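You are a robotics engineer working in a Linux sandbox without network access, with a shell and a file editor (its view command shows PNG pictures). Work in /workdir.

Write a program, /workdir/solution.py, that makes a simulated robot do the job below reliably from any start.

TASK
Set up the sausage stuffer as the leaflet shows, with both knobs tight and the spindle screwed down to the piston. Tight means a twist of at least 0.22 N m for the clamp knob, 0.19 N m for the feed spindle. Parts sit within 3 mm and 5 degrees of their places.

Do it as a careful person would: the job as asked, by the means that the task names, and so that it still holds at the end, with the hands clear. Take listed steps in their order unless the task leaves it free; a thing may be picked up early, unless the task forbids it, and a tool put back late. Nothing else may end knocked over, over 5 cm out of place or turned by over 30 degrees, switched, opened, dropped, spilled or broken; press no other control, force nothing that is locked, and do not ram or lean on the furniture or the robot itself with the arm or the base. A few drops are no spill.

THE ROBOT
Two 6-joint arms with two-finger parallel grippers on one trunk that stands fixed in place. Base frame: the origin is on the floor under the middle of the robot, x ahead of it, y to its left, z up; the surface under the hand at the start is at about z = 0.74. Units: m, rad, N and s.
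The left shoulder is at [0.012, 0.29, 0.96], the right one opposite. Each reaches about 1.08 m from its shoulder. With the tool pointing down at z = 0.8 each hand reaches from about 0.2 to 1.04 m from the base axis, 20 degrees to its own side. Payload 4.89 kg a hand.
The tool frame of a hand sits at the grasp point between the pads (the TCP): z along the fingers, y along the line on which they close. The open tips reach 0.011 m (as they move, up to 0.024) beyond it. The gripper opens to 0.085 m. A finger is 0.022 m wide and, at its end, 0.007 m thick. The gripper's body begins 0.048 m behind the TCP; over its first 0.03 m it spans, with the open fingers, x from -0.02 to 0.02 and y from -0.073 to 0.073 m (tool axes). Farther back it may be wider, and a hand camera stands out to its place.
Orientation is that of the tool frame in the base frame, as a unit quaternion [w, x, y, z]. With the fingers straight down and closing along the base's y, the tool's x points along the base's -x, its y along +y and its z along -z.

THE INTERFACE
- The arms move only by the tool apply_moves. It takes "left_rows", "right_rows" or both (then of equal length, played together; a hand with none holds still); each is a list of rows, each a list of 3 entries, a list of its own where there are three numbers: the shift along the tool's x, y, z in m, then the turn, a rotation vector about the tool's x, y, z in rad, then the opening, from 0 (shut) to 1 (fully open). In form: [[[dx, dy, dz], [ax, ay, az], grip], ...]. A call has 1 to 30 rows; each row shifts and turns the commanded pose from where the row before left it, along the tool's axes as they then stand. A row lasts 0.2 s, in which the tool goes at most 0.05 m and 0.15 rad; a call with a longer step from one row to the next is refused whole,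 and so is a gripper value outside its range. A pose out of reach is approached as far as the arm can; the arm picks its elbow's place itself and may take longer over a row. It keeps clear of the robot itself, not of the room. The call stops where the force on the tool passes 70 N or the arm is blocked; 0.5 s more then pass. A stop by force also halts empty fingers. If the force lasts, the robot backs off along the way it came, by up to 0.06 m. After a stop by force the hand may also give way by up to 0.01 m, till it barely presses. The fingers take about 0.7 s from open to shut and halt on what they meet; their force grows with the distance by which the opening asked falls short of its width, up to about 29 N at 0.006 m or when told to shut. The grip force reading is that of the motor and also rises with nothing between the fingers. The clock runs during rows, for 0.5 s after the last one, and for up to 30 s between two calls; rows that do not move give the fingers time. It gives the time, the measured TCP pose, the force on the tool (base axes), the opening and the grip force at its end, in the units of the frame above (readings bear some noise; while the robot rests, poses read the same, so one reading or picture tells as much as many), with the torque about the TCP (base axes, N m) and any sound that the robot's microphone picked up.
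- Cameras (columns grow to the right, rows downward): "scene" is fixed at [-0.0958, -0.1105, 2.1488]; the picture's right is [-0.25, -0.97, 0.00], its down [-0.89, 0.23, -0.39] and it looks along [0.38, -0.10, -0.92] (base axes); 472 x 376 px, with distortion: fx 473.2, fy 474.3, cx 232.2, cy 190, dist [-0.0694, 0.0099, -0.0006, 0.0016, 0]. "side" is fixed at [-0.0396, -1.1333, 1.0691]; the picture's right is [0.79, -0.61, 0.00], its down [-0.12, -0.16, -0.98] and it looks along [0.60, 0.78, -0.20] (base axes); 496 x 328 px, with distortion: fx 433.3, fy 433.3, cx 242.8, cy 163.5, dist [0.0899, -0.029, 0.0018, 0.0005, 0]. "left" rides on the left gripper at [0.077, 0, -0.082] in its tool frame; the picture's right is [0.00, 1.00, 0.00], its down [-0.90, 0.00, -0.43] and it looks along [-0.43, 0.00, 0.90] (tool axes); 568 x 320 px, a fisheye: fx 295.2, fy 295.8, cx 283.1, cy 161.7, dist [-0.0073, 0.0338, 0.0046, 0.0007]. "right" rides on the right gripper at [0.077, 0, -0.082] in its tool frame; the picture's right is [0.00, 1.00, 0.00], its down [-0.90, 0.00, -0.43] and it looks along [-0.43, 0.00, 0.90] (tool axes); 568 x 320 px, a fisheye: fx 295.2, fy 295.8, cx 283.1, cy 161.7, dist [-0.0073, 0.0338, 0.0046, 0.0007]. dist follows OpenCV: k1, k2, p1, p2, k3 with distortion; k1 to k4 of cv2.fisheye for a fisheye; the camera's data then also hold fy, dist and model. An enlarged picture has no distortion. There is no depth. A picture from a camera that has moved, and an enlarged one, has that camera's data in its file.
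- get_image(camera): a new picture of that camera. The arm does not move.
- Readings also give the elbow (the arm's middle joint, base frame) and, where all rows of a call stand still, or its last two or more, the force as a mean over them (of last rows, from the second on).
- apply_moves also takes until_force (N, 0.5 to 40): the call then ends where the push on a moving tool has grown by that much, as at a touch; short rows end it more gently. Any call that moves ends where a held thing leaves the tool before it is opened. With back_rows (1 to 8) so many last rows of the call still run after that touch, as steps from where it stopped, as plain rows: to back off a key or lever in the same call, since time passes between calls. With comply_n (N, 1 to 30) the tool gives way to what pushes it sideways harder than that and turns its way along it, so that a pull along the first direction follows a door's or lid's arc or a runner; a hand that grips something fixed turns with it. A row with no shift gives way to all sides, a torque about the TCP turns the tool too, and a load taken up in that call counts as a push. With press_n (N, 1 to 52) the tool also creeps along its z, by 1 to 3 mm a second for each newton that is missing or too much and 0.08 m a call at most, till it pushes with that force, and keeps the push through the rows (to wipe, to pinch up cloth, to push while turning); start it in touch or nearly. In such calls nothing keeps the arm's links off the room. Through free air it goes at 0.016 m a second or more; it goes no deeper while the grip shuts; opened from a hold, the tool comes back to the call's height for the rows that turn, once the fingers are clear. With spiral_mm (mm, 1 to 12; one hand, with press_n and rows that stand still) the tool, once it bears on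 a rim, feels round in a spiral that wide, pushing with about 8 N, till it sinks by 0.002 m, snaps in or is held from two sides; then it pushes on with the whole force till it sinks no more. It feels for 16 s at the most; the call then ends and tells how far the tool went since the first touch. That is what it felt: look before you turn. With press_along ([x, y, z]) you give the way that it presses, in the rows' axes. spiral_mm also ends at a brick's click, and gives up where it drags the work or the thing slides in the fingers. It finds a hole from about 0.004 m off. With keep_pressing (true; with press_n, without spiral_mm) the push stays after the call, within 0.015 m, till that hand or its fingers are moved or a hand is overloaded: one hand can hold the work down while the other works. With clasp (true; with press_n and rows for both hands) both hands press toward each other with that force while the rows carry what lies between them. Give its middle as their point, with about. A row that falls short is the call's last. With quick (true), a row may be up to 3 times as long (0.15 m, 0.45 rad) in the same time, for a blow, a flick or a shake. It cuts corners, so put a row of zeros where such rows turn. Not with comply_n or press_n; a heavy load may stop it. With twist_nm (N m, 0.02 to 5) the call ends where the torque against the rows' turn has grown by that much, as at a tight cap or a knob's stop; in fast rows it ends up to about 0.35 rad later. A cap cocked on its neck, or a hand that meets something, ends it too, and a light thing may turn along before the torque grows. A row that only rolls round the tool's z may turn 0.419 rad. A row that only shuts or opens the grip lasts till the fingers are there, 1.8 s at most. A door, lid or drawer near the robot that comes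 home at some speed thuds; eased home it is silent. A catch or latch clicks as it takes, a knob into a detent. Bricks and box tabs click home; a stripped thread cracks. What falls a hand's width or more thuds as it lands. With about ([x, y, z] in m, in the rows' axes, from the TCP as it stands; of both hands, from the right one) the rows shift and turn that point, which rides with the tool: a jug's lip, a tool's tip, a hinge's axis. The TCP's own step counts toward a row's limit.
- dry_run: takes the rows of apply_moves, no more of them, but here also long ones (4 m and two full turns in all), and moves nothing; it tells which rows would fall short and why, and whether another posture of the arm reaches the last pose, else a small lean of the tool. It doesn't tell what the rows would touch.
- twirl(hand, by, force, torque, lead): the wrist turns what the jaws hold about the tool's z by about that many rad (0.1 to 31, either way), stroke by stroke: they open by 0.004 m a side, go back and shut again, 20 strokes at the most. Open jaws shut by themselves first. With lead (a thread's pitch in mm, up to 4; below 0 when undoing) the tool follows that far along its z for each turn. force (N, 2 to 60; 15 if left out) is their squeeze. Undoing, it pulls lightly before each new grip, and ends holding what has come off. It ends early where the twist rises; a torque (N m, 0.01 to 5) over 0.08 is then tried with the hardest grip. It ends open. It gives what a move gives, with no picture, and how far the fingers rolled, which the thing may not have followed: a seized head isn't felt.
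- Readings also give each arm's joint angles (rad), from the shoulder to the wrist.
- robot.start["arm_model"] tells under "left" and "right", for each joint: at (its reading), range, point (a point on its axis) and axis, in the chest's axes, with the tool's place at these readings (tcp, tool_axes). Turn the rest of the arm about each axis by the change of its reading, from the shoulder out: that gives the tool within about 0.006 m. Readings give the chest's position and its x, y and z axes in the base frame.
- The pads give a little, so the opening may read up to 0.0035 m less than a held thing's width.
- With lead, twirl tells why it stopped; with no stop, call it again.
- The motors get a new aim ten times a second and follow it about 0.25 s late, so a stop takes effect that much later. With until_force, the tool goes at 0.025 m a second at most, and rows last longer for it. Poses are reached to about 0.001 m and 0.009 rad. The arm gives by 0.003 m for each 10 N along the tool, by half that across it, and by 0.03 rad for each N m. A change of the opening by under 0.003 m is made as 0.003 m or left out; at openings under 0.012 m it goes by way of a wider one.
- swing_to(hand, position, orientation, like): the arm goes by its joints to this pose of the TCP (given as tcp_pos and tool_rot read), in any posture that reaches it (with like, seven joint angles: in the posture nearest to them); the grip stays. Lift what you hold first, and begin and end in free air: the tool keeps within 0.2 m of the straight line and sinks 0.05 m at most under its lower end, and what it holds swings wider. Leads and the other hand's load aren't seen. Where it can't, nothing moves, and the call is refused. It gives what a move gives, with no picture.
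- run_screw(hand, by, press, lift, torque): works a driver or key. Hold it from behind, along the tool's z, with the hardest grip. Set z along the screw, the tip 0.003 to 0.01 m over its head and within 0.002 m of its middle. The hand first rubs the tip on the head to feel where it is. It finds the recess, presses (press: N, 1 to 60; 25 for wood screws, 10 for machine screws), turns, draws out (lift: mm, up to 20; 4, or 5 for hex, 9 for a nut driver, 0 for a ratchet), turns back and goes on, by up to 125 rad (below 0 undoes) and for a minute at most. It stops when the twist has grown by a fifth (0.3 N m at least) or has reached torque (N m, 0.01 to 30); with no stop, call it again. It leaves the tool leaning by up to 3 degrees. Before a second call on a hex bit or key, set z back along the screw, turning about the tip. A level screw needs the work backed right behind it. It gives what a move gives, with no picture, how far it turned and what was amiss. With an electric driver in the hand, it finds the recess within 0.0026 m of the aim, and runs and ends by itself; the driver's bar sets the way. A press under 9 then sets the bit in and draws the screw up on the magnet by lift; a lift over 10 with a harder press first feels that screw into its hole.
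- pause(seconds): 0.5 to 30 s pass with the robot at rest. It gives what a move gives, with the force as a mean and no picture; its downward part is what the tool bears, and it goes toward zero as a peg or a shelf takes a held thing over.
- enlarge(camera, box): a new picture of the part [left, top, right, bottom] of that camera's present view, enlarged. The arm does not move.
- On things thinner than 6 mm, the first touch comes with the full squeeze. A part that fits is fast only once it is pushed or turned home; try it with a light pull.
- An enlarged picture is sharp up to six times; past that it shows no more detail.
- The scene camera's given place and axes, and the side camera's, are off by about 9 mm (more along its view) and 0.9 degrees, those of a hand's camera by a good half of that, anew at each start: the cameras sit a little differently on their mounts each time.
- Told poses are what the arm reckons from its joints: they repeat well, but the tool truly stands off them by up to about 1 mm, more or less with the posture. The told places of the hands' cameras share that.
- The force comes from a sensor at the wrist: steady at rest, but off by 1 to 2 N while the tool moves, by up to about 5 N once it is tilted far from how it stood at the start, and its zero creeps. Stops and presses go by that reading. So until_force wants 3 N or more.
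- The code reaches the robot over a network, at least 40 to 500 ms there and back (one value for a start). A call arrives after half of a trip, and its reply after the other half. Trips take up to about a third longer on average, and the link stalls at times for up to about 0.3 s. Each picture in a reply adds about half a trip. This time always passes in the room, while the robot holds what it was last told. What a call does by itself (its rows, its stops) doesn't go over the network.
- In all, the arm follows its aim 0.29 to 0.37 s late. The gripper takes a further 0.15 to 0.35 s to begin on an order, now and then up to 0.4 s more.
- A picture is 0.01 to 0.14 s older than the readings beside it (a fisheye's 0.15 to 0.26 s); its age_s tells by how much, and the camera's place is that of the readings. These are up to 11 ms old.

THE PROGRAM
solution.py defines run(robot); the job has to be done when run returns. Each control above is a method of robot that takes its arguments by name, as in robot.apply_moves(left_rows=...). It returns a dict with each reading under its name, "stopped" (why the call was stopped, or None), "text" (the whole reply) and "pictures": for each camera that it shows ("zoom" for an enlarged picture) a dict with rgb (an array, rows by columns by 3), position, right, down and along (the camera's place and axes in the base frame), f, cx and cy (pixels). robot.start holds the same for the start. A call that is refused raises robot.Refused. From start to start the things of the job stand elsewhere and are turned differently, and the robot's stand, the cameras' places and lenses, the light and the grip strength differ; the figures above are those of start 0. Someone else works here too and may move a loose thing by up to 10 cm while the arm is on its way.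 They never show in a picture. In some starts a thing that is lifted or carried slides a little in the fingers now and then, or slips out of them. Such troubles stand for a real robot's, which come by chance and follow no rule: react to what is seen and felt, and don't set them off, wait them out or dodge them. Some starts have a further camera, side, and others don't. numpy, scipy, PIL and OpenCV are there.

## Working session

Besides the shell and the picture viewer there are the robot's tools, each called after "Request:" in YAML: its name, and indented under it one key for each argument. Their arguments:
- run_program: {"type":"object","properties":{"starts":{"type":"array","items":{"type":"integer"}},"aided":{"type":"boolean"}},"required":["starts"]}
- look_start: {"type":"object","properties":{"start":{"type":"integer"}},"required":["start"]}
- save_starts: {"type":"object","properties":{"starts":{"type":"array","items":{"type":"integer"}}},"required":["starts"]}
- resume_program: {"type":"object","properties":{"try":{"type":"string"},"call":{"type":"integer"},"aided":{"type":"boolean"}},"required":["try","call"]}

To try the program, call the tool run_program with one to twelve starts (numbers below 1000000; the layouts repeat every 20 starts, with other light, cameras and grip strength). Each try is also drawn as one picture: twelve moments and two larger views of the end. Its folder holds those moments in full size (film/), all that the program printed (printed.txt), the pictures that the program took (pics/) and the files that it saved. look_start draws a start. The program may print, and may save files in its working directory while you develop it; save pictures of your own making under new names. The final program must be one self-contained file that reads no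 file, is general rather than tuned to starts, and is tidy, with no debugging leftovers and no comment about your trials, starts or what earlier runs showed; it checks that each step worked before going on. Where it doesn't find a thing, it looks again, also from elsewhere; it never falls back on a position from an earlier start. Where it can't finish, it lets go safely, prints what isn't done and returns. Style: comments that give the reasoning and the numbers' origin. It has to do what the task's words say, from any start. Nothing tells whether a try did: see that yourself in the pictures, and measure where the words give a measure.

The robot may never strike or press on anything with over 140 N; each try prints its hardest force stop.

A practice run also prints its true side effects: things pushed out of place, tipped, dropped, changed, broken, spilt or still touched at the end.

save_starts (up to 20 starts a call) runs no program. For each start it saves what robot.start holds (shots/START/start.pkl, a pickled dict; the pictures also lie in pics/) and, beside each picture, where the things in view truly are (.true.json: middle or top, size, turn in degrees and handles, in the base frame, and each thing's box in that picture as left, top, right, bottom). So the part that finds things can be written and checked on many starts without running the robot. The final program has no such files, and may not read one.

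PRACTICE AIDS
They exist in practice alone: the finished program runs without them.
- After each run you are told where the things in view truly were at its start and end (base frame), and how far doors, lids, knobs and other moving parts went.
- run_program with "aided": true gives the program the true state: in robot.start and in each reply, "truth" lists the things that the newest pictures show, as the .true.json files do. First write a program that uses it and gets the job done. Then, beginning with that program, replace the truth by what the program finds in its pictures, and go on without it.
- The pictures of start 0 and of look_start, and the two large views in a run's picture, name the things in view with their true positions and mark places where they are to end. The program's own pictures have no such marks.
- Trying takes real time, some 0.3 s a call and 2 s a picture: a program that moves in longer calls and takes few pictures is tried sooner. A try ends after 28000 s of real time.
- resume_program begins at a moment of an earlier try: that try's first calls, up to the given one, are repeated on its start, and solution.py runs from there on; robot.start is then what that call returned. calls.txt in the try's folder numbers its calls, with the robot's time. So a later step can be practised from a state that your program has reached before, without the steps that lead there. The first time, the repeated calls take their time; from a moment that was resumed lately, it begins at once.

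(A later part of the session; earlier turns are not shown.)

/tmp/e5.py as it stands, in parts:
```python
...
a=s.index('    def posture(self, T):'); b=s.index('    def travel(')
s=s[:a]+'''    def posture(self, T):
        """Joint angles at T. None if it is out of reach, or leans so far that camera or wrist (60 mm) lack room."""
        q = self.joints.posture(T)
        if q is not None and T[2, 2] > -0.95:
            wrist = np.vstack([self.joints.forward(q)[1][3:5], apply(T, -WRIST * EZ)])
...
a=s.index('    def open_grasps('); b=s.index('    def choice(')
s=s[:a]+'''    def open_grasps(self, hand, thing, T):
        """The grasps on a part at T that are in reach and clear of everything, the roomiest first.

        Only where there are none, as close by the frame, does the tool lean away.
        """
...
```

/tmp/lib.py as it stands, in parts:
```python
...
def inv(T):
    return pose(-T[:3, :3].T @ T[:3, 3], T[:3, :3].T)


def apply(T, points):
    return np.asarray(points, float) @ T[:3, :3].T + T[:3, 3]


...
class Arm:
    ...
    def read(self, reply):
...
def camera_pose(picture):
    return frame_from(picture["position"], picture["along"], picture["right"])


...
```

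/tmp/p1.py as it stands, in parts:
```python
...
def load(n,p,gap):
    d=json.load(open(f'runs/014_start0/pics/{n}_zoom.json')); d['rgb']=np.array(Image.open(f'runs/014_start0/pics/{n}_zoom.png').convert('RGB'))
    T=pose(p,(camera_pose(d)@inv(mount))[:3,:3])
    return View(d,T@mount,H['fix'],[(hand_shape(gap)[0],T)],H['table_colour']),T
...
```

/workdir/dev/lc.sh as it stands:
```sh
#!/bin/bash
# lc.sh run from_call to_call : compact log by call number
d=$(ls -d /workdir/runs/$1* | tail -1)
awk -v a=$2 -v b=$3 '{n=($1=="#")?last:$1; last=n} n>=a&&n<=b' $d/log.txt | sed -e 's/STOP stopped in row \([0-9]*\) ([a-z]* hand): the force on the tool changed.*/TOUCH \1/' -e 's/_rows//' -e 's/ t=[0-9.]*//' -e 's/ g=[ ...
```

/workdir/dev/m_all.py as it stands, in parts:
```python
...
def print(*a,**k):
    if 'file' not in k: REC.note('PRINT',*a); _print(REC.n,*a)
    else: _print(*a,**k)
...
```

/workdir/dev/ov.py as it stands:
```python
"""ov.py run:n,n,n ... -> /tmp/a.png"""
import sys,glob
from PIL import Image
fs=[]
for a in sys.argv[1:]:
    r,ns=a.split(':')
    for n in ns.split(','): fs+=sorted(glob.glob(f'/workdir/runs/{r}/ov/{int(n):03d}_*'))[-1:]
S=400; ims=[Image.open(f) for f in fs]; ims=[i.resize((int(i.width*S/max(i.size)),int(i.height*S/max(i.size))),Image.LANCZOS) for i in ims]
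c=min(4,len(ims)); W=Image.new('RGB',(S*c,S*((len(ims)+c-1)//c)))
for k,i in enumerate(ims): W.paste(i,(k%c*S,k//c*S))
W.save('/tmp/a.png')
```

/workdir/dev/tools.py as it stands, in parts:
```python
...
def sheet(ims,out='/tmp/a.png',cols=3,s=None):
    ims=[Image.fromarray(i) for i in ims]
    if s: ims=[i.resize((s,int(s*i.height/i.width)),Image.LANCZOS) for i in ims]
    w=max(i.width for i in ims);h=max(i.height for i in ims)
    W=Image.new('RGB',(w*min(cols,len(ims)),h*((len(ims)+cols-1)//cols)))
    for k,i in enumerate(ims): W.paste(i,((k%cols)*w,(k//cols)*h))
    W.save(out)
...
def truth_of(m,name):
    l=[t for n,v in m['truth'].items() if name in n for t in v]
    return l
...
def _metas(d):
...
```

View /tmp/a.png

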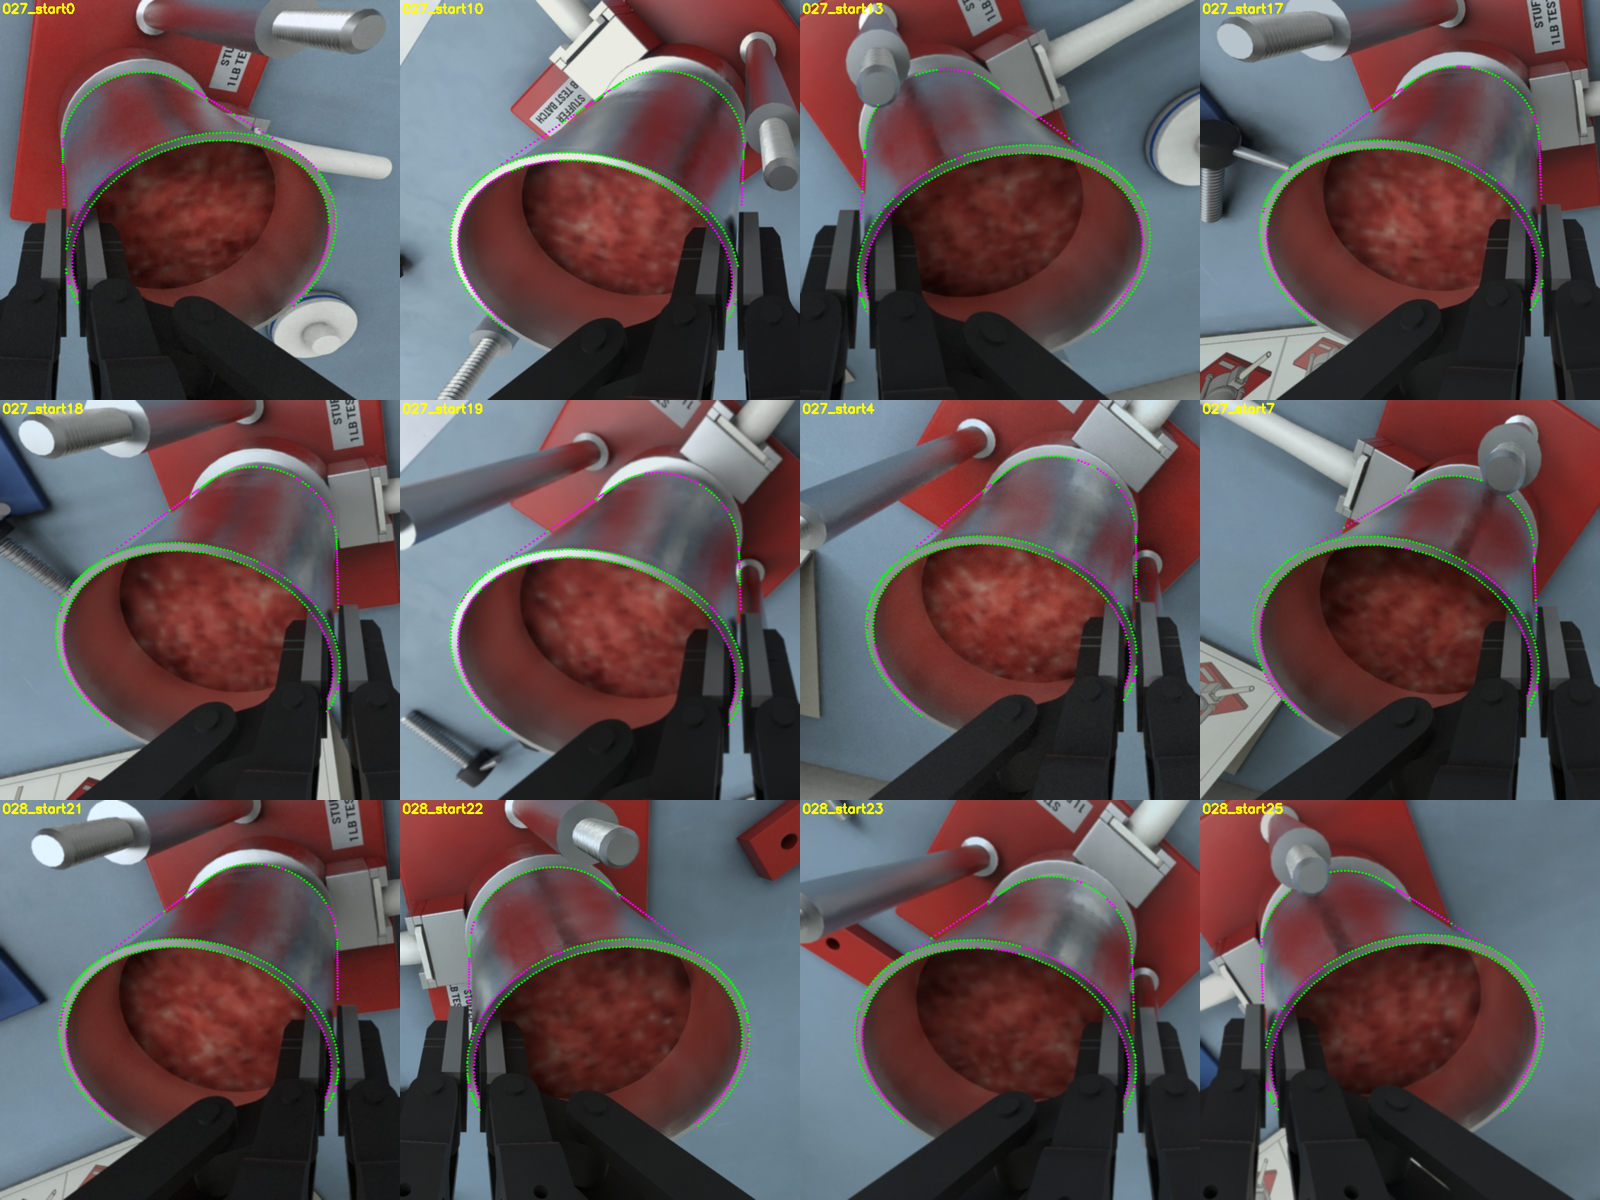

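```bash
cd /workdir && python3 - <<'EOF'
import glob,collections
D=collections.defaultdict(list)
for d in sorted(glob.glob('/workdir/runs/02[78]*')):
    if d.endswith('31'): continue
    for l in open(d+'/log.txt'):
        if 'STEP' in l: step=[k for k in('frame','horn','barrel','piston','bridge','knob','spindle','parts') if k in l][0]
        if 'measure_hold' in l: D[step].append((float(l.split()[4]),d.split('/')[-1]+':'+l.split()[2]))
for k,v in D.items(): print(k,len(v),' '.join(f'{s}@{n}' for s,n in sorted(v)[:8]),'median',sorted(v)[len(v)//2][0])
EOF
```

```text
frame 8 0.54@028_start23:77 0.71@028_start28:56 0.72@027_start13:56 0.79@027_start18:56 0.82@027_start0:73 0.92@028_start25:58 0.99@028_start22:54 1.0@028_start23:56 median 0.82
horn 46 0.61@027_start10:69 0.73@028_start29:61 0.78@028_start29:67 0.82@027_start10:63 0.83@028_start23:100 0.85@027_start13:141 0.85@027_start13:159 0.85@027_start19:65 median 0.88
barrel 75 0.64@028_start23:129 0.66@028_start23:123 0.67@028_start35:279 0.68@028_start35:194 0.68@028_start35:284 0.68@028_start35:96 0.69@027_start0:122 0.69@027_start0:127 median 0.71
piston 38 0.38@027_start19:121 0.44@028_start23:155 0.47@027_start4:136 0.5@028_start26:129 0.51@027_start7:132 0.51@028_start29:122 0.51@028_start32:122 0.52@027_start18:139 median 0.93
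bridge 44 0.71@027_start4:177 0.72@027_start4:164 0.74@027_start4:179 0.75@027_start4:166 0.75@027_start4:192 0.8@027_start4:159 0.8@027_start4:185 0.81@027_start4:170 median 0.95
knob 75 0.38@028_start36:254 0.45@028_start22:299 0.45@028_start29:259 0.5@027_start4:218 0.54@027_start7:292 0.54@028_start26:273 0.57@027_start0:214 0.58@028_start36:176 median 0.74
spindle 56 0.25@027_start4:377 0.27@028_start22:377 0.28@027_start19:339 0.28@028_start36:326 0.31@028_start21:374 0.31@028_start28:355 0.32@028_start25:360 0.34@028_start34:324 median 0.68
```

```bash
cd /workdir && python3 dev/ov.py 028_start23:77,155 027_start19:121 027_start4:136 028_start36:254,176 028_start22:299 028_start29:259 027_start4:377 028_start22:377 027_start19:339 028_start36:326 028_start21:374 028_start34:324 027_start10:69 028_start28:56
```

```text
(no output)
```

View /tmp/a.png

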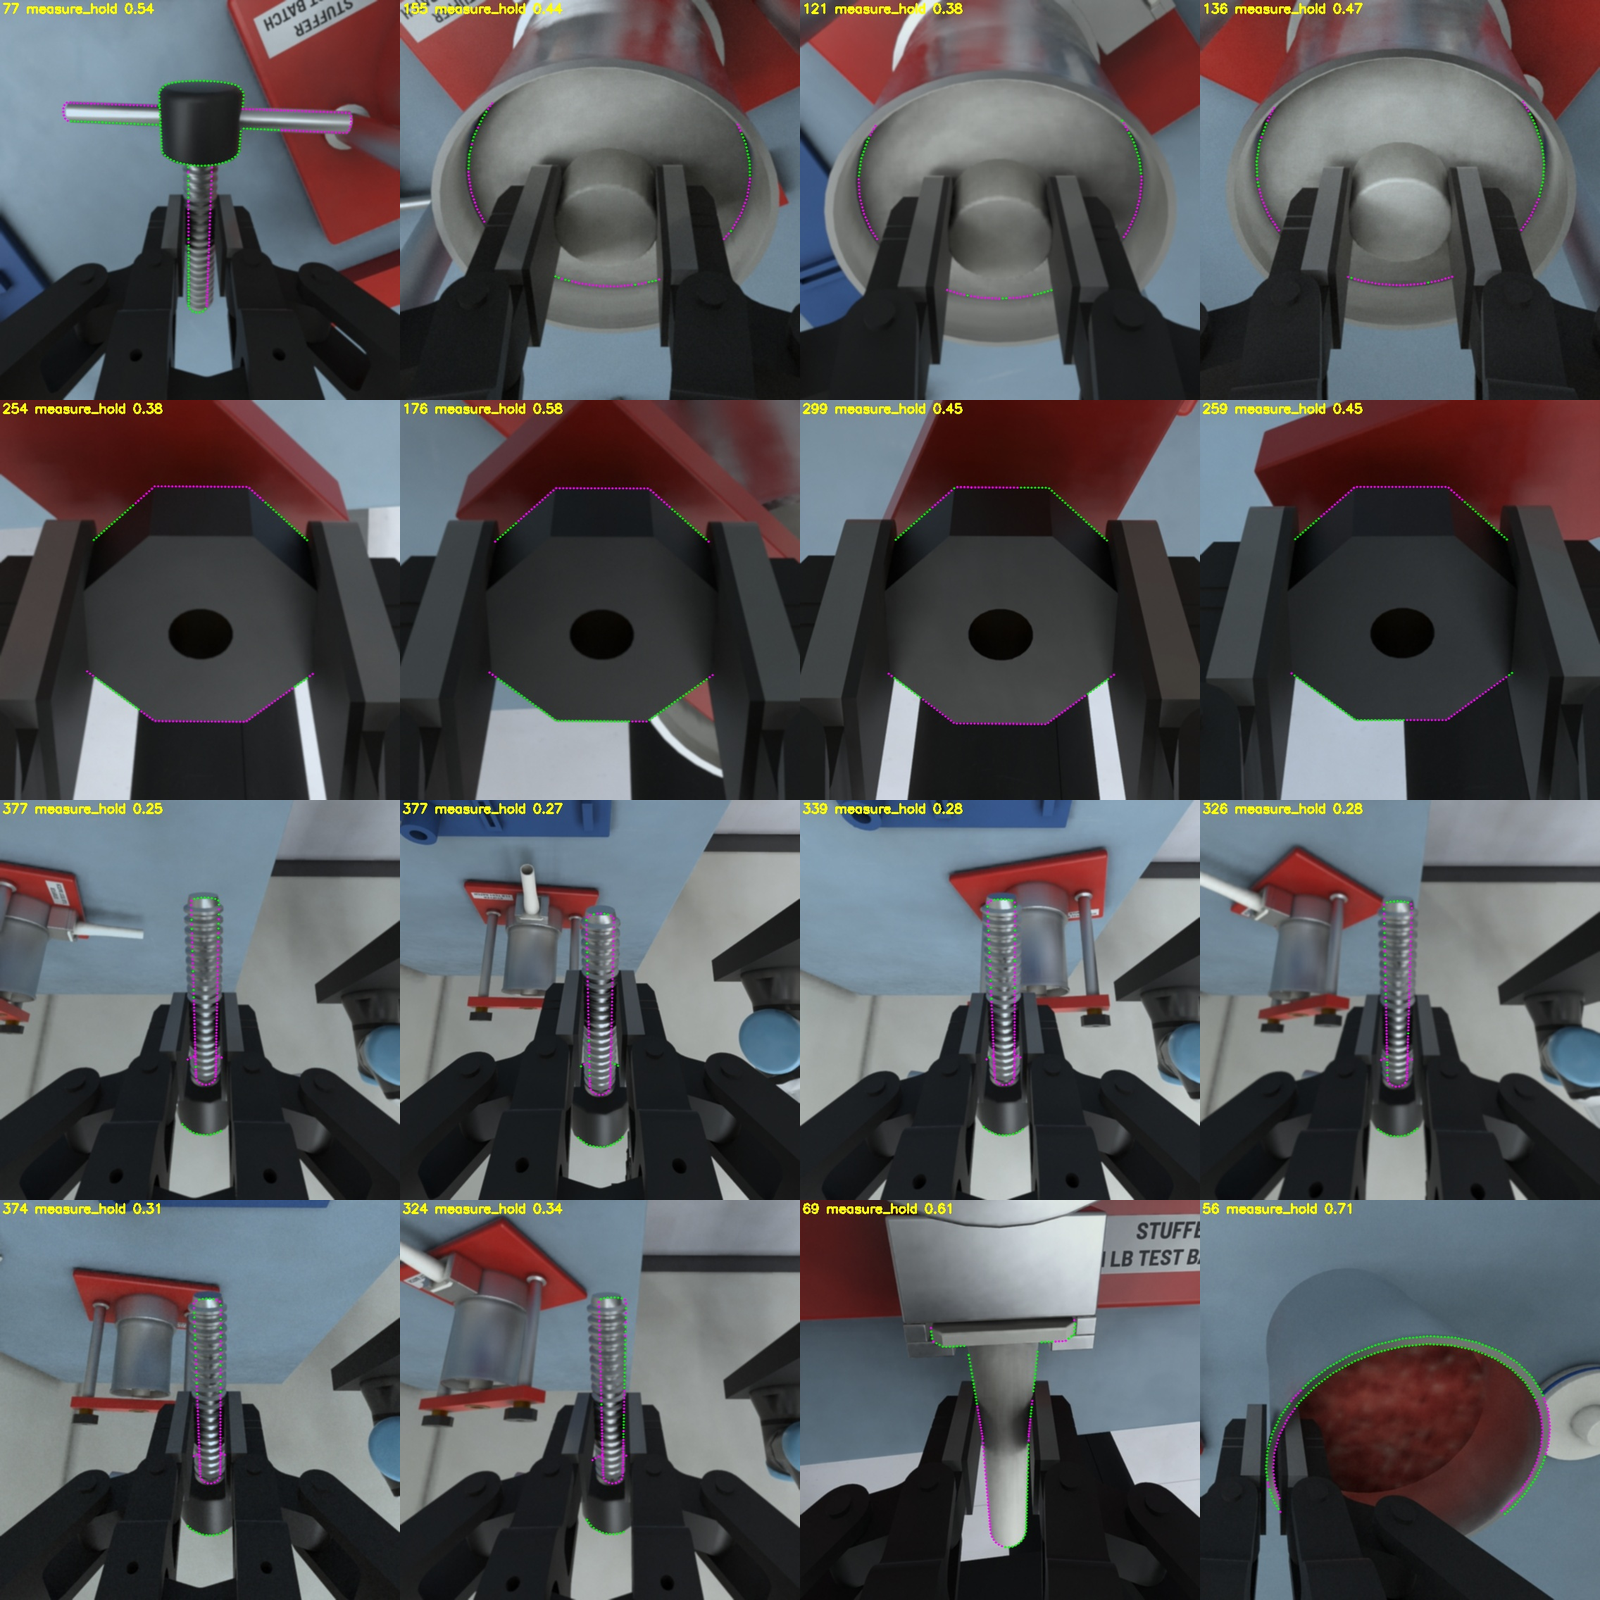

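```bash
cd /workdir && for d in runs/02[3-8]*; do grep -B3 "slipped out" $d/log.txt | grep -v "# fit" | sed -e 's/ t=[0-9.]*//' -e 's/ M=[^ ]*//' -e 's/ g=.*q6=[^ ]*//' -e 's/_rows//' | tail -n 20 | awk -v d=$(basename $d) '/STOP|PRINT/{print d, $0}' | cut -c1-250; done; dev/lc.sh 028_start23 175 186; cat /tmp/ff2.txt | cut -c1-500
```

```text
023_start0 210 mv right=30 p=[0.3173,-0.2388,0.9475] F=[-0.3,-0.8,0.6] gap=0.0 STOP stopped in row 6 (right hand): the held thing left the tool; the commanded pose is now the measured one heard: thud | stopped in row 6 (right hand): the held thing le
023_start0    # PRINT Try 1: the knob slipped out of the right hand.
026_start0 182 mv right=9 p=[0.3168,-0.2366,0.8188] F=[-0.06,-0.07,0.33] gap=0.0 STOP stopped in row 9 (right hand): the held thing left the tool; the commanded pose is now the measured one stopped in row 9 (right hand): the held thing left the tool;
026_start0    # PRINT Try 1: the knob slipped out of the right hand.
027_start0 53 mv right=9 p=[0.4291,-0.0082,0.8919] F=[-0.2,0.19,0.01] gap=0.0 STOP stopped in row 9 (right hand): the held thing left the tool; the commanded pose is now the measured one stopped in row 9 (right hand): the held thing left the tool; th
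027_start0    # PRINT Try 1: the barrel slipped out of the right hand.
027_start10 143 mv left=25 p=[0.4249,0.2371,0.9472] F=[0.5,0.1,-0.5] gap=0.0 STOP stopped in row 6 (left hand): the held thing left the tool; the commanded pose is now the measured one heard: thud | stopped in row 6 (left hand): the held thing left t
027_start10    # PRINT Try 1: the bridge slipped out of the left hand.
027_start10 341 mv right=9 p=[0.6376,-0.0321,0.8192] F=[0.14,0.6,0.09] gap=0.0 STOP stopped in row 9 (right hand): the held thing left the tool; the commanded pose is now the measured one stopped in row 9 (right hand): the held thing left the tool; t
027_start10    # PRINT Try 1: the spindle slipped out of the right hand.
027_start17 95 mv left=27 p=[0.5507,0.1235,1.052] F=[0.7,0.7,-0.2] gap=0.0 STOP stopped in row 13 (left hand): the held thing left the tool; the commanded pose is now the measured one heard: thud | stopped in row 13 (left hand): the held thing left t
027_start17    # PRINT Try 2: the barrel slipped out of the left hand.
028_start21 124 mv left=25 p=[0.4993,0.3157,0.9774] F=[1.4,1.2,-0.1] gap=0.0 STOP stopped in row 7 (left hand): the held thing left the tool; the commanded pose is now the measured one heard: thud | stopped in row 7 (left hand): the held thing left t
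028_start21    # PRINT Try 2: the piston slipped out of the left hand.
028_start23 180 mv left=18 p=[0.7492,0.0072,0.934] F=[-0.1,0.0,0.3] gap=0.0 STOP stopped in row 6 (left hand): the held thing left the tool; the commanded pose is now the measured one heard: thud | stopped in row 6 (left hand): the held thing left th
028_start23    # PRINT Try 1: the bridge slipped out of the left hand.
028_start29 331 mv right=24 p=[0.858,-0.1199,0.8929] F=[-0.3,0.0,0.1] gap=0.0 STOP stopped in row 4 (right hand): the held thing left the tool; the commanded pose is now the measured one stopped in row 4 (right hand): the held thing left the tool; th
028_start29    # PRINT Try 1: the spindle slipped out of the right hand.
028_start35 334 mv left=27 p=[0.6869,0.1941,0.9796] F=[-0.7,0.0,0.5] gap=0.0 STOP stopped in row 13 (left hand): the held thing left the tool; the commanded pose is now the measured one heard: thud | stopped in row 13 (left hand): the held thing left
028_start35    # PRINT Try 1: the bridge slipped out of the left hand.
028_start35 551 mv right=24 p=[0.7706,-0.312,0.947] F=[0.0,1.4,-0.6] gap=0.0 STOP stopped in row 6 (right hand): the held thing left the tool; the commanded pose is now the measured one heard: thud | stopped in row 6 (right hand): the held thing left
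028_start35    # PRINT Try 1: the spindle slipped out of the right hand.
175 mv left=5 p=[0.7489,0.0074,0.8059] F=[0.29,0.12,0.54] M=[-0.07,0.05,0.01] gap=0.0544 q6=-1.26  
176 mv left=13 until_force=6 p=[0.7493,0.0071,0.7661] F=[0.0,-0.1,0.4] M=[0.01,-0.02,0.02] gap=0.0544 q6=-1.26  
177 mv left=3 p=[0.7493,0.0071,0.7664] F=[-0.28,-0.34,0.79] M=[0.01,-0.01,0.01] gap=0.034 q6=-1.26  
178 mv left=9 p=[0.7491,0.0074,0.8164] F=[0.12,-0.35,-2.38] M=[0.03,0.0,-0.03] gap=0.034 q6=-1.26  
180 mv left=18 p=[0.7492,0.0072,0.934] F=[-0.1,0.0,0.3] M=[-0.02,-0.02,-0.04] gap=0.0 q6=-1.26 STOP stopped in row 6 (left hand): the held thing left 
   # PRINT Try 1: the bridge slipped out of the left hand.
182 mv left=13 p=[0.7496,0.0075,0.9077] F=[0.31,0.03,0.77] M=[-0.05,-0.02,0.02] gap=0.0851 q6=-0.171  
   # fit 183 fit 0.07 d [2.28, -5.87, 2.32, 0.34, -0.96, -6.24]
185 mv left=9 p=[0.7497,0.0073,1.0466] F=[-0.16,0.08,-0.03] M=[0.02,-0.09,-0.04] gap=0.0851 q6=-0.171  
0 200 10s r:barrel down r:knob,l:knob<90>(2s)
1 201 10s r:knob,l:knob<90>(2s)
2 202 12s r:knob,l:knob<90>(2s)
3 203 17s r:spindle down r:knob,l:knob<90>(2s) r:knob,l:knob<90>(2s)
4 204 63s l:frame r:spindle,l:spindle(16s)
5 205 80s r:horn(22s) r:knob,l:knob<90>(13s)
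6 206 33s r:knob,down,l:knob<0>(6s) r:knob,down,r:knob<49>(6s)
7 207 22s l:frame r:knob,down,l:knob<0>(8s)
8 208 29s l:barrel down r:knob,l:knob<180>(5s)
9 209 24s r:knob,l:knob<90>(3s) r:knob,l:knob<180>(4s)
10 210 11s 
11 211 19s r:knob,l:knob<180>(4s) r:knob,l:knob<180>(2s)
12 212 15s r:knob,l:knob<90>(2s) r:knob,down,l:knob<49>(4s)
13 213 14s l:barrel down r:frame r:knob,l:knob<180>(2s)
14 214 18s r:knob,l:knob<180>(2s) r:knob,l:knob<180>(2s)
15 215 17s r:knob,l:knob<90>(3s)
16 216 18s r:knob,down,r:knob<49>(5s)
17 217 14s 
18 218 12s l:barrel down
19 219 15s 
```

```bash
cd /workdir && cat > /tmp/t.py <<'EOF'
exec(open('/workdir/dev/tools.py').read())
m=_metas('/workdir/runs/028_start23'); print([k for k in m if 180<k<215]); print(truth_of(m[186],'bridge'))
ims=[np.array(Image.open(m[k]['file']).convert('RGB')) for k in (183,186)]
m=_metas('/workdir/runs/028_start31'); t=truth_of(m[max(m)],'piston'); print(t); P=np.array(t[0]['centre'])
c=[]
for k in m:
    if k>160 and m[k]['file']:
        j=json.load(open(m[k]['file'])); r=apply(inv(camera_pose(j)),P); px=j['f']*r[:2]/r[2]+[j['cx'],j['cy']]; w=j['f']*0.045/r[2]
        if r[2]>0 and (px>w).all() and (px<np.array(Image.open(m[k]['file']).size)-w).all(): c.append((-w,k,px))
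c.sort(key=lambda a:a[0]); print([(k,round(-w)) for w,k,_ in c[:12]])
for w,k,px in c[:2]: ims.append(np.array(Image.open(m[k]['file']).convert('RGB').crop((*(px+2*w),*(px-2*w))).resize((400,400),Image.LANCZOS)))
m=_metas('/workdir/runs/028_start21'); ks=[k for k in m if 124<k<136]; print(ks)
ims+=[np.array(Image.open(m[k]['file']).convert('RGB')) for k in ks[-2:]]
sheet(ims,s=450)
EOF
OMP_NUM_THREADS=1 python3 /tmp/t.py
```

```text
[183, 186, 190, 191, 193, 194, 196, 197, 199, 200, 206, 207, 209, 210, 212, 213]
[{'name': 'bridge', 'centre': [0.748, 0.007, 0.757], 'size': [0.176, 0.034, 0.014], 'yaw': -110.0, 'tilt': 90, 'foot_top_z': [0.74, 0.774]}]Traceback (most recent call last):
  File "/tmp/t.py", line 3, in <module>
    ims=[np.array(Image.open(m[k]['file']).convert('RGB')) for k in (183,186)]
                  ~~~~~~~~~~^^^^^^^^^^^^^^
    raise UnidentifiedImageError(msg)
PIL.UnidentifiedImageError: cannot identify image file '/workdir/runs/028_start23/pics/216_zoom.json'
```

View /tmp/a.png

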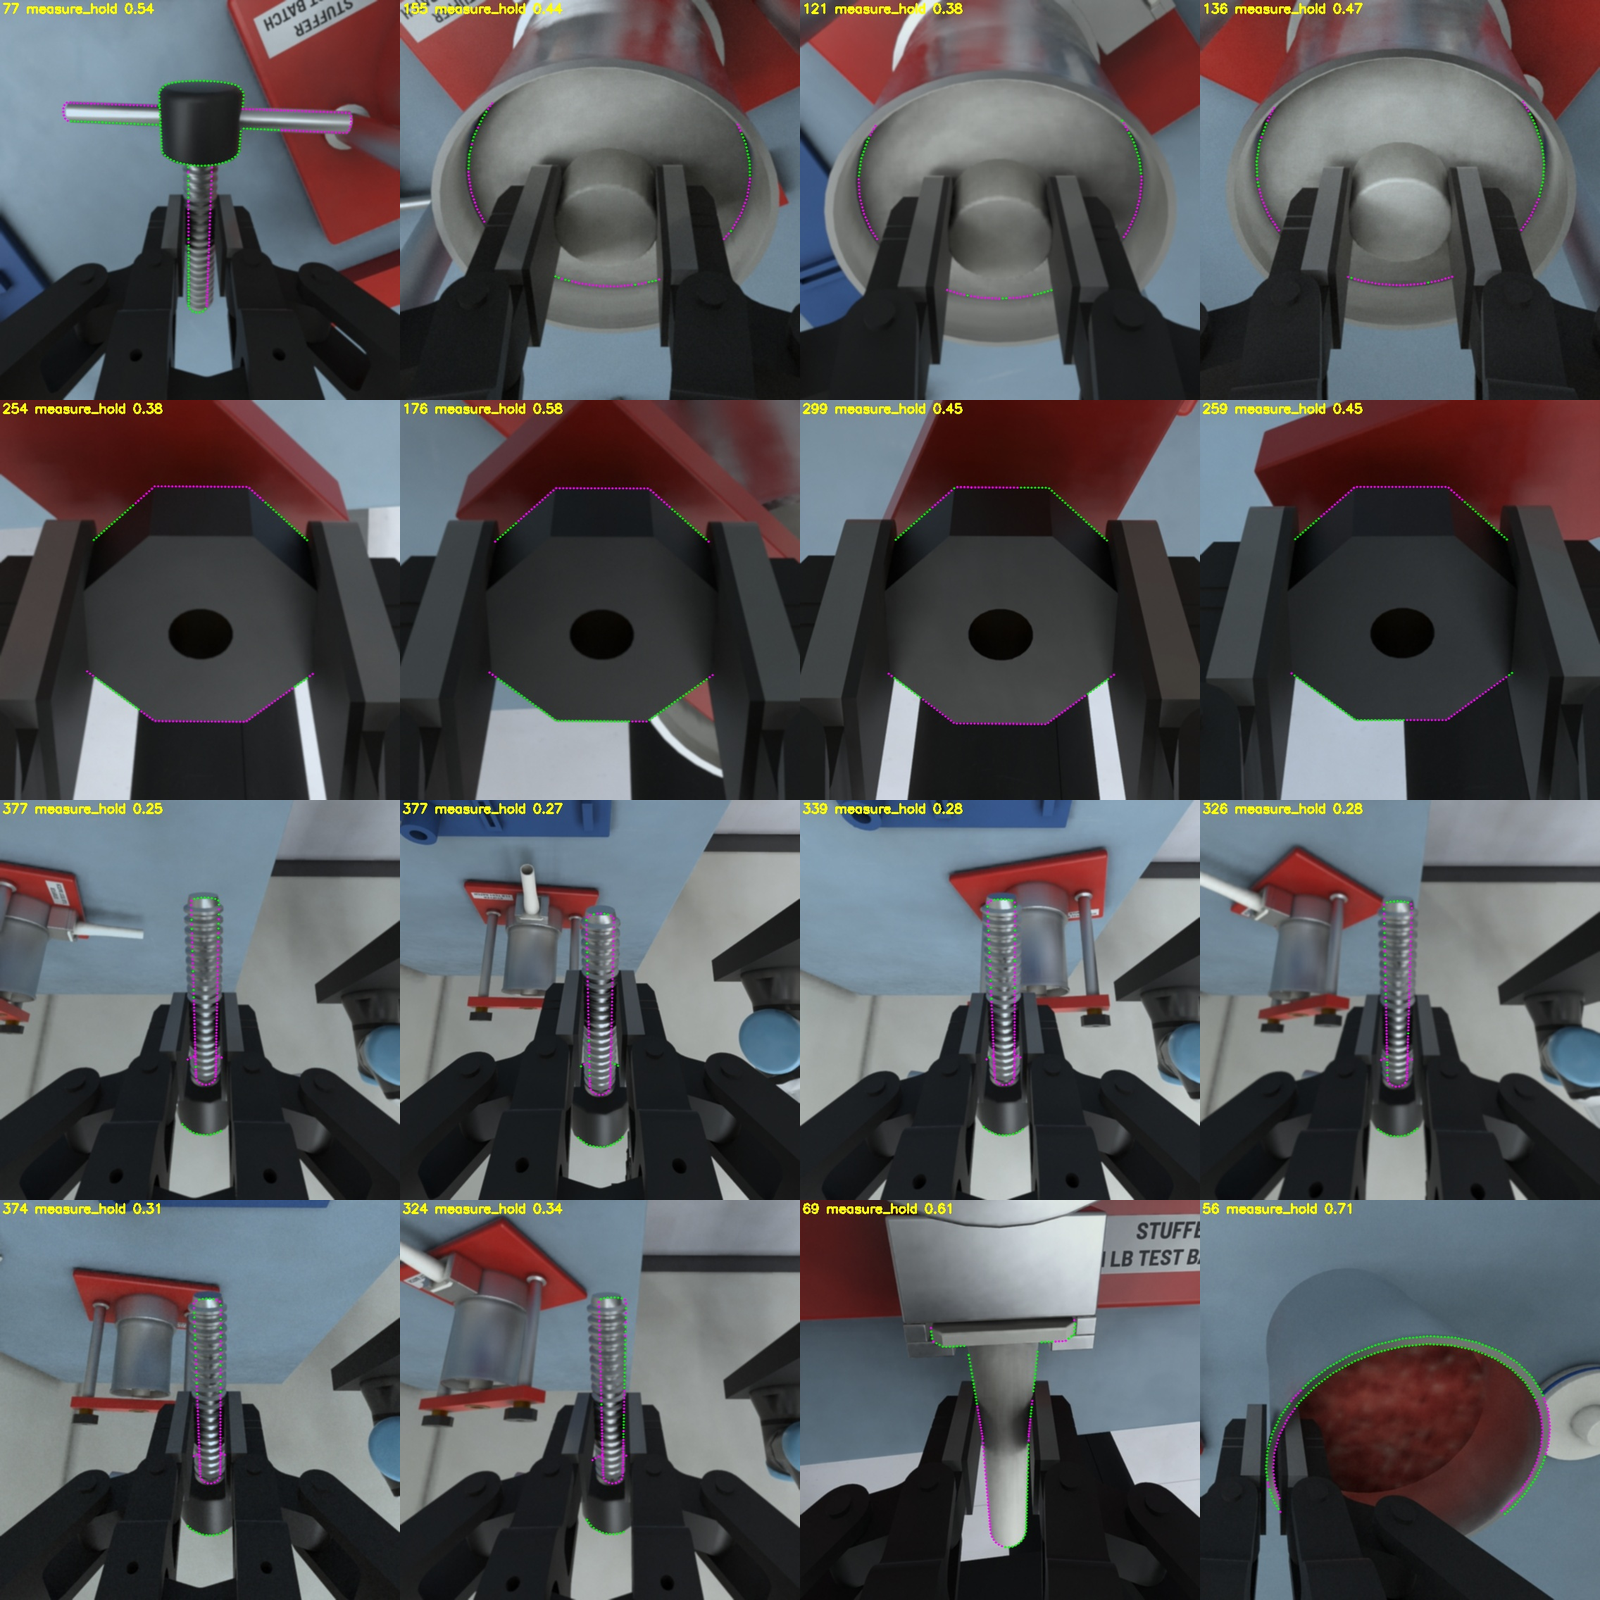

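```bash
cd /workdir && wc -l src/*.py && cat src/a_base.py src/b0_solid.py src/b1_models.py
```

```text
   98 src/a_base.py
   68 src/b0_solid.py
   87 src/b1_models.py
  193 src/b_arm.py
   26 src/c_cam.py
  170 src/d_fit.py
  153 src/e_find.py
  214 src/f_scene.py
  177 src/g_job.py
  260 src/h_pick.py
  142 src/i_place.py
  103 src/j_screw.py
   64 src/k_run.py
 1755 total
import functools
import itertools
import math
from collections import namedtuple

import cv2
import numpy as np
from scipy.ndimage import map_coordinates
from scipy.spatial import ConvexHull
from scipy.spatial.transform import Rotation

MM = 1e-3
DEG = math.pi / 180
EX, EY, EZ = np.eye(3)


class Failed(Exception):
    """A try at a step went wrong; the text says how."""


# ----------------------------------------------------------------------------
# Poses (4x4 matrices)
# ----------------------------------------------------------------------------

def unit(v):
    v = np.asarray(v, float)
    return v / np.maximum(np.linalg.norm(v, axis=-1, keepdims=True), 1e-12)


def pose(position=(0, 0, 0), axes=None):
    T = np.eye(4)
    T[:3, 3] = position
    if axes is not None:
        T[:3, :3] = axes
    return T


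def shift(x=0.0, y=0.0, z=0.0):
    return pose((x, y, z))


def turn(vector):
    return pose(axes=cv2.Rodrigues(np.asarray(vector, float))[0])


def rotvec(T):
    return Rotation.from_matrix(T[:3, :3]).as_rotvec()


def inv(T):
    return pose(-T[:3, :3].T @ T[:3, 3], T[:3, :3].T)


def apply(T, points):
    return np.asarray(points, float) @ T[:3, :3].T + T[:3, 3]


def moved(T, vector):
    """T shifted along the base's axes."""
    return pose(vector) @ T


def upright(position, yaw=0.0):
    return pose(position) @ turn(EZ * yaw)


def yaw_of(T):
    return math.atan2(T[1, 0], T[0, 0])


def frame_from(position, z, x):
    """The pose with this z axis whose x axis is as near to x as can be."""
    z = unit(z)
    y = unit(np.cross(z, x))
    return pose(position, np.column_stack([np.cross(y, z), y, z]))


def tool_down(position, yaw):
    """Fingers straight down; yaw is the bearing of the side that carries the camera."""
    return frame_from(position, -EZ, (math.cos(yaw), math.sin(yaw), 0))


def angle_between(a, b):
    return math.acos(np.clip(unit(a) @ unit(b), -1, 1))


def swing(a, b):
    """Rotation vector of the shortest turn from direction a to direction b."""
    return unit(np.cross(a, b)) * angle_between(a, b)


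def wrap(angle, period=2 * math.pi):
    return (angle + period / 2) % period - period / 2


def gap_between(A, B):
    """Distance and angle between two poses."""
    return np.linalg.norm(A[:3, 3] - B[:3, 3]), np.linalg.norm(rotvec(inv(A) @ B))


# ----------------------------------------------------------------------------
# Shapes. Everything is a list of convex solids; the same solids give the
# outlines to fit, tell what hides what, and keep the hands clear of things.
# ----------------------------------------------------------------------------

SKIN = 0.7 * MM         # a point that lies no deeper in a solid than this still counts as seen


class Solid:
    """A convex piece. `look` names the contrast at its outline (see CONTRAST); None means it is not fitted."""

    def __init__(self, corners_mm, look=None):
        self.corners = np.array(corners_mm, float) * MM
        self.look = look
        self.planes = np.unique(ConvexHull(self.corners).equations.round(7), axis=0)
        self.middle = self.corners.mean(0)
        self.radius = np.linalg.norm(self.corners - self.middle, axis=1).max()

    def distance(self, points):
        """A lower bound of each point's distance from the solid; negative inside."""
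        return (points @ self.planes[:, :3].T + self.planes[:, 3]).max(1)

    def entry(self, eye, points):
        """Where the rays from the eye to the points enter the solid (1 is at the point); inf if they miss it."""
        height = self.planes[:, :3] @ eye + self.planes[:, 3]
        rate = (points - eye) @ self.planes[:, :3].T
        crossing = -height / np.where(np.abs(rate) < 1e-12, 1e-12, rate)
        near = np.where(rate < 0, crossing, -np.inf).max(1)
        far = np.where(rate >= 0, crossing, np.inf).min(1)
        return np.where((near < far) & (far > 0), near, np.inf)


def entries(eye, points, scene):
    """How far behind each point (m) its ray enters the solids of the (shape, pose) pairs: a row for each solid."""
    rows = []
    for shape, T in scene:
        there = apply(inv(T), np.vstack([eye, points]))
        rows += [solid.entry(there[0], there[1:]) for solid in shape]
    return (np.reshape(rows, (len(rows), len(points))) - 1) * np.linalg.norm(points - eye, axis=1)


def in_sight(eye, points, hiders):
    return (entries(eye, points, hiders) > -SKIN).all(0)


def placed(shape, T):
    return [Solid(apply(T, solid.corners) / MM, solid.look) for solid in shape]


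def box(x, y, z, look=None):
    return Solid(list(itertools.product(x, y, z)), look)


def rings(profile, sides=40, at=(0, 0)):
    """Corners of a body of revolution about z, from (radius, z) pairs."""
    a = np.arange(sides) * 2 * math.pi / sides
    return np.vstack([np.column_stack([at[0] + r * np.cos(a), at[1] + r * np.sin(a), np.full(sides, z)]) for r, z in profile])


def lathe(profile, look=None, sides=40, at=(0, 0)):
    return Solid(rings(profile, sides, at), look)


def disc(radius, z, look, at=(0, 0)):
    """A round mark or a hole's mouth, lying on a face at height z."""
    return lathe([(radius, z), (radius, z + 0.05)], look, at=at)


# The parts' measures (mm) come from enlarged pictures taken from several sides.

# Frame: origin on the table under the seat's axis, x along the posts, the outlet toward -y.
PLATE_TOP, SEAT_TOP, SHOULDER, STUD_TOP, POST_X = 15, 51, 162, 188, 70
SLOT_Y, SLOT_TOP = -72.1, 50    # middle of the outlet's slot, which is 37.6 x 5.1 mm


def frame_shape():
    bevel = [(0, 1, 1), (1, 0, 1), (1, 1, 0), (0.3, 1, 0.3), (1, 0.3, 0.3), (0.3, 0.3, 1), (0.42, 0.42, 0.42)]
    plate = [(sx * (99.6 - 3.4 * u), -4.95 + sy * (79.6 - 3.4 * v), 9.2 + sz * (5.8 - 3.4 * w))
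             for sx, sy, sz in itertools.product((-1, 1), repeat=3) for u, v, w in bevel]
    shape = [Solid(plate, "red"),
             box((32, 92), (-70.1, -50.1), (PLATE_TOP, PLATE_TOP + 0.1), "bright"),     # label
             lathe([(46.5, PLATE_TOP), (46.5, SEAT_TOP - 0.3)]),
             disc(46.85, SEAT_TOP + 0.2, "bright"),
             lathe([(39, SEAT_TOP + 0.4), (39, 57), (36, 59.8)]),                        # spigot inside the barrel
             disc(10.9, 59.9, "dark"),
             box((-24, 24), (-79, -44), (PLATE_TOP, SLOT_TOP))]                          # outlet
    for at in ((POST_X, 0), (-POST_X, 0)):
        shape += [disc(12, 20.8, "bright", at),
                  lathe([(7.8, 21), (7.8, SHOULDER - 0.6)], sides=16, at=at),
                  disc(8, SHOULDER - 0.3, "white", at),
                  lathe([(3.9, SHOULDER), (3.9, STUD_TOP - 1.5), (2.9, STUD_TOP - 0.5)], "steel", 16, at)]
    return shape


def horn_shape():
    """Origin in the middle of the flange's back, z toward the tip."""
    flange = [(sx * a, sy * b, z) for sx in (-1, 1) for sy in (-1, 1) for a, b in ((18, 15), (15, 18)) for z in (0, 3.6)]
    return [Solid(flange, "white"), lathe([(11.7, 3.6), (8.5, 53)], "white"), lathe([(8.5, 53), (8.05, 112)], "white")]


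def spindle_shape(screw):
    """Origin at the screw's tip, z toward the hub, x along the handle."""
    bar = rings([(3.4, 0)], 16)[:, :2]
    return [lathe([(13.5, 84.3), (14.5, 85.3), (14.5, 106), (12.8, 107.8)], "black"), screw,
            *(Solid([(side * x, y, 97.2 + z) for x in (13.5, 50) for y, z in bar], "steel") for side in (-1, 1))]


# From the side the thread mirrors the table and only its core shows. From above its crests make the outline.
SPINDLE_FROM_SIDE = spindle_shape(lathe([(4.6, 0.6), (4.6, 84.3)], "steel", 24))
SPINDLE_FROM_ABOVE = spindle_shape(lathe([(6.8, 3), (6.8, 84.3)], "thread", 24))

# The other parts have their origins in the middle of their undersides.
SHAPES = {
    "frame": frame_shape(),
    "horn": horn_shape(),
    "spindle": SPINDLE_FROM_SIDE,
    "barrel": [lathe([(42.5, 0), (42.5, 99.5)]), disc(43, 99.9, "white"), disc(40.85, 100, "red")],
    # Of the piston only the land above its blue sealing ring has a plain outline.
    "piston": [lathe([(39, 9.9), (39, 15), (38, 16)], "white"), lathe([(37, 0), (39, 2), (39, 9.4)]),
               lathe([(13, 16), (13, 31), (12, 32)])],
    "bridge": [box((-88, 88), (-17, 17), (0.3, 13.7), "red"), disc(14.1, 14.3, "brass"), disc(7.45, 14.5, "bore"),
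               disc(4.75, 13.8, "hole", (POST_X, 0)), disc(4.75, 13.8, "hole", (-POST_X, 0))],
    "knob": [lathe([(17.05, 7.7), (17.05, 20)], "black", 8), lathe([(9, 0), (9, 7.7)], "brass", 24), disc(4.2, -0.1, "bore")],
    "board": [box((-109.3, 109.3), (-44.5, 44.5), (0, 8), "blue"), box((-89, -81), (-20, 20), (8, 20)),
              box((4, 20), (-25, 25), (8, 16)), lathe([(16, 8), (16, 37.4)], sides=16, at=(75, 0)), disc(7.5, 37.6, "dark", (75, 0))],
    # What has to be clear, in the frame's axes: its plate, the horn in its slot, the fingers on that, their links.
    "work space": [box((-100, 100), (-85, 75), (0, 100)), box((-14, 14), (-186, -85), (22, 100)),
                   box((-32, 32), (-135, -95), (20, 100)), box((-62, 62), (-140, -85), (60, 100))],
    "leaflet": [Solid([(x, y, z) for y in (-210, 210) for x, z in ((0, 0), (124, 265), (126, 265), (193, 0))])],
}

KNOB_HEAD = 13.85      # height of the middle of the knob's head, which is 31.4 across its flats

# What a thing hides, where that differs from its shape: one can look into the barrel, and parts lie on the board.
HIDING = {"barrel": [Solid(rings([(r, z) for r in (41, 43) for z in (0, 100)], 16).reshape(4, 16, 3)[:, [k - 1, k]].reshape(8, 3))
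                     for k in range(16)],
          "board": []}


def fingertips(gap):
    """How far the tips reach beyond the TCP: 24 mm when shut and 11 mm when open, on the arc of 57 mm links."""
    return -0.033 + math.sqrt(0.057 ** 2 - (gap / 2 - 0.006) ** 2)


def hand_boxes(gap):
    """The gripper as boxes in the tool's axes (mm): pad, carrier and links of each finger, then body and camera."""
    tip, half = fingertips(gap) / MM, gap / 2 / MM
    boxes = []
    for side in (-1, 1):
        boxes += [((-11, 11), (side * half, side * (half + 7)), (tip - 10, tip)),
                  ((-11, 11), (side * half, side * (half + 12)), (tip - 38, tip - 9)),
                  ((-19, 19), (side * min(half, 20), side * min(half + 42, 73)), (-78, tip - 38))]
    return boxes + [((-38, 38), (-45, 45), (-145, -72)), ((38, 104), (-22, 22), (-135, -76))]
```

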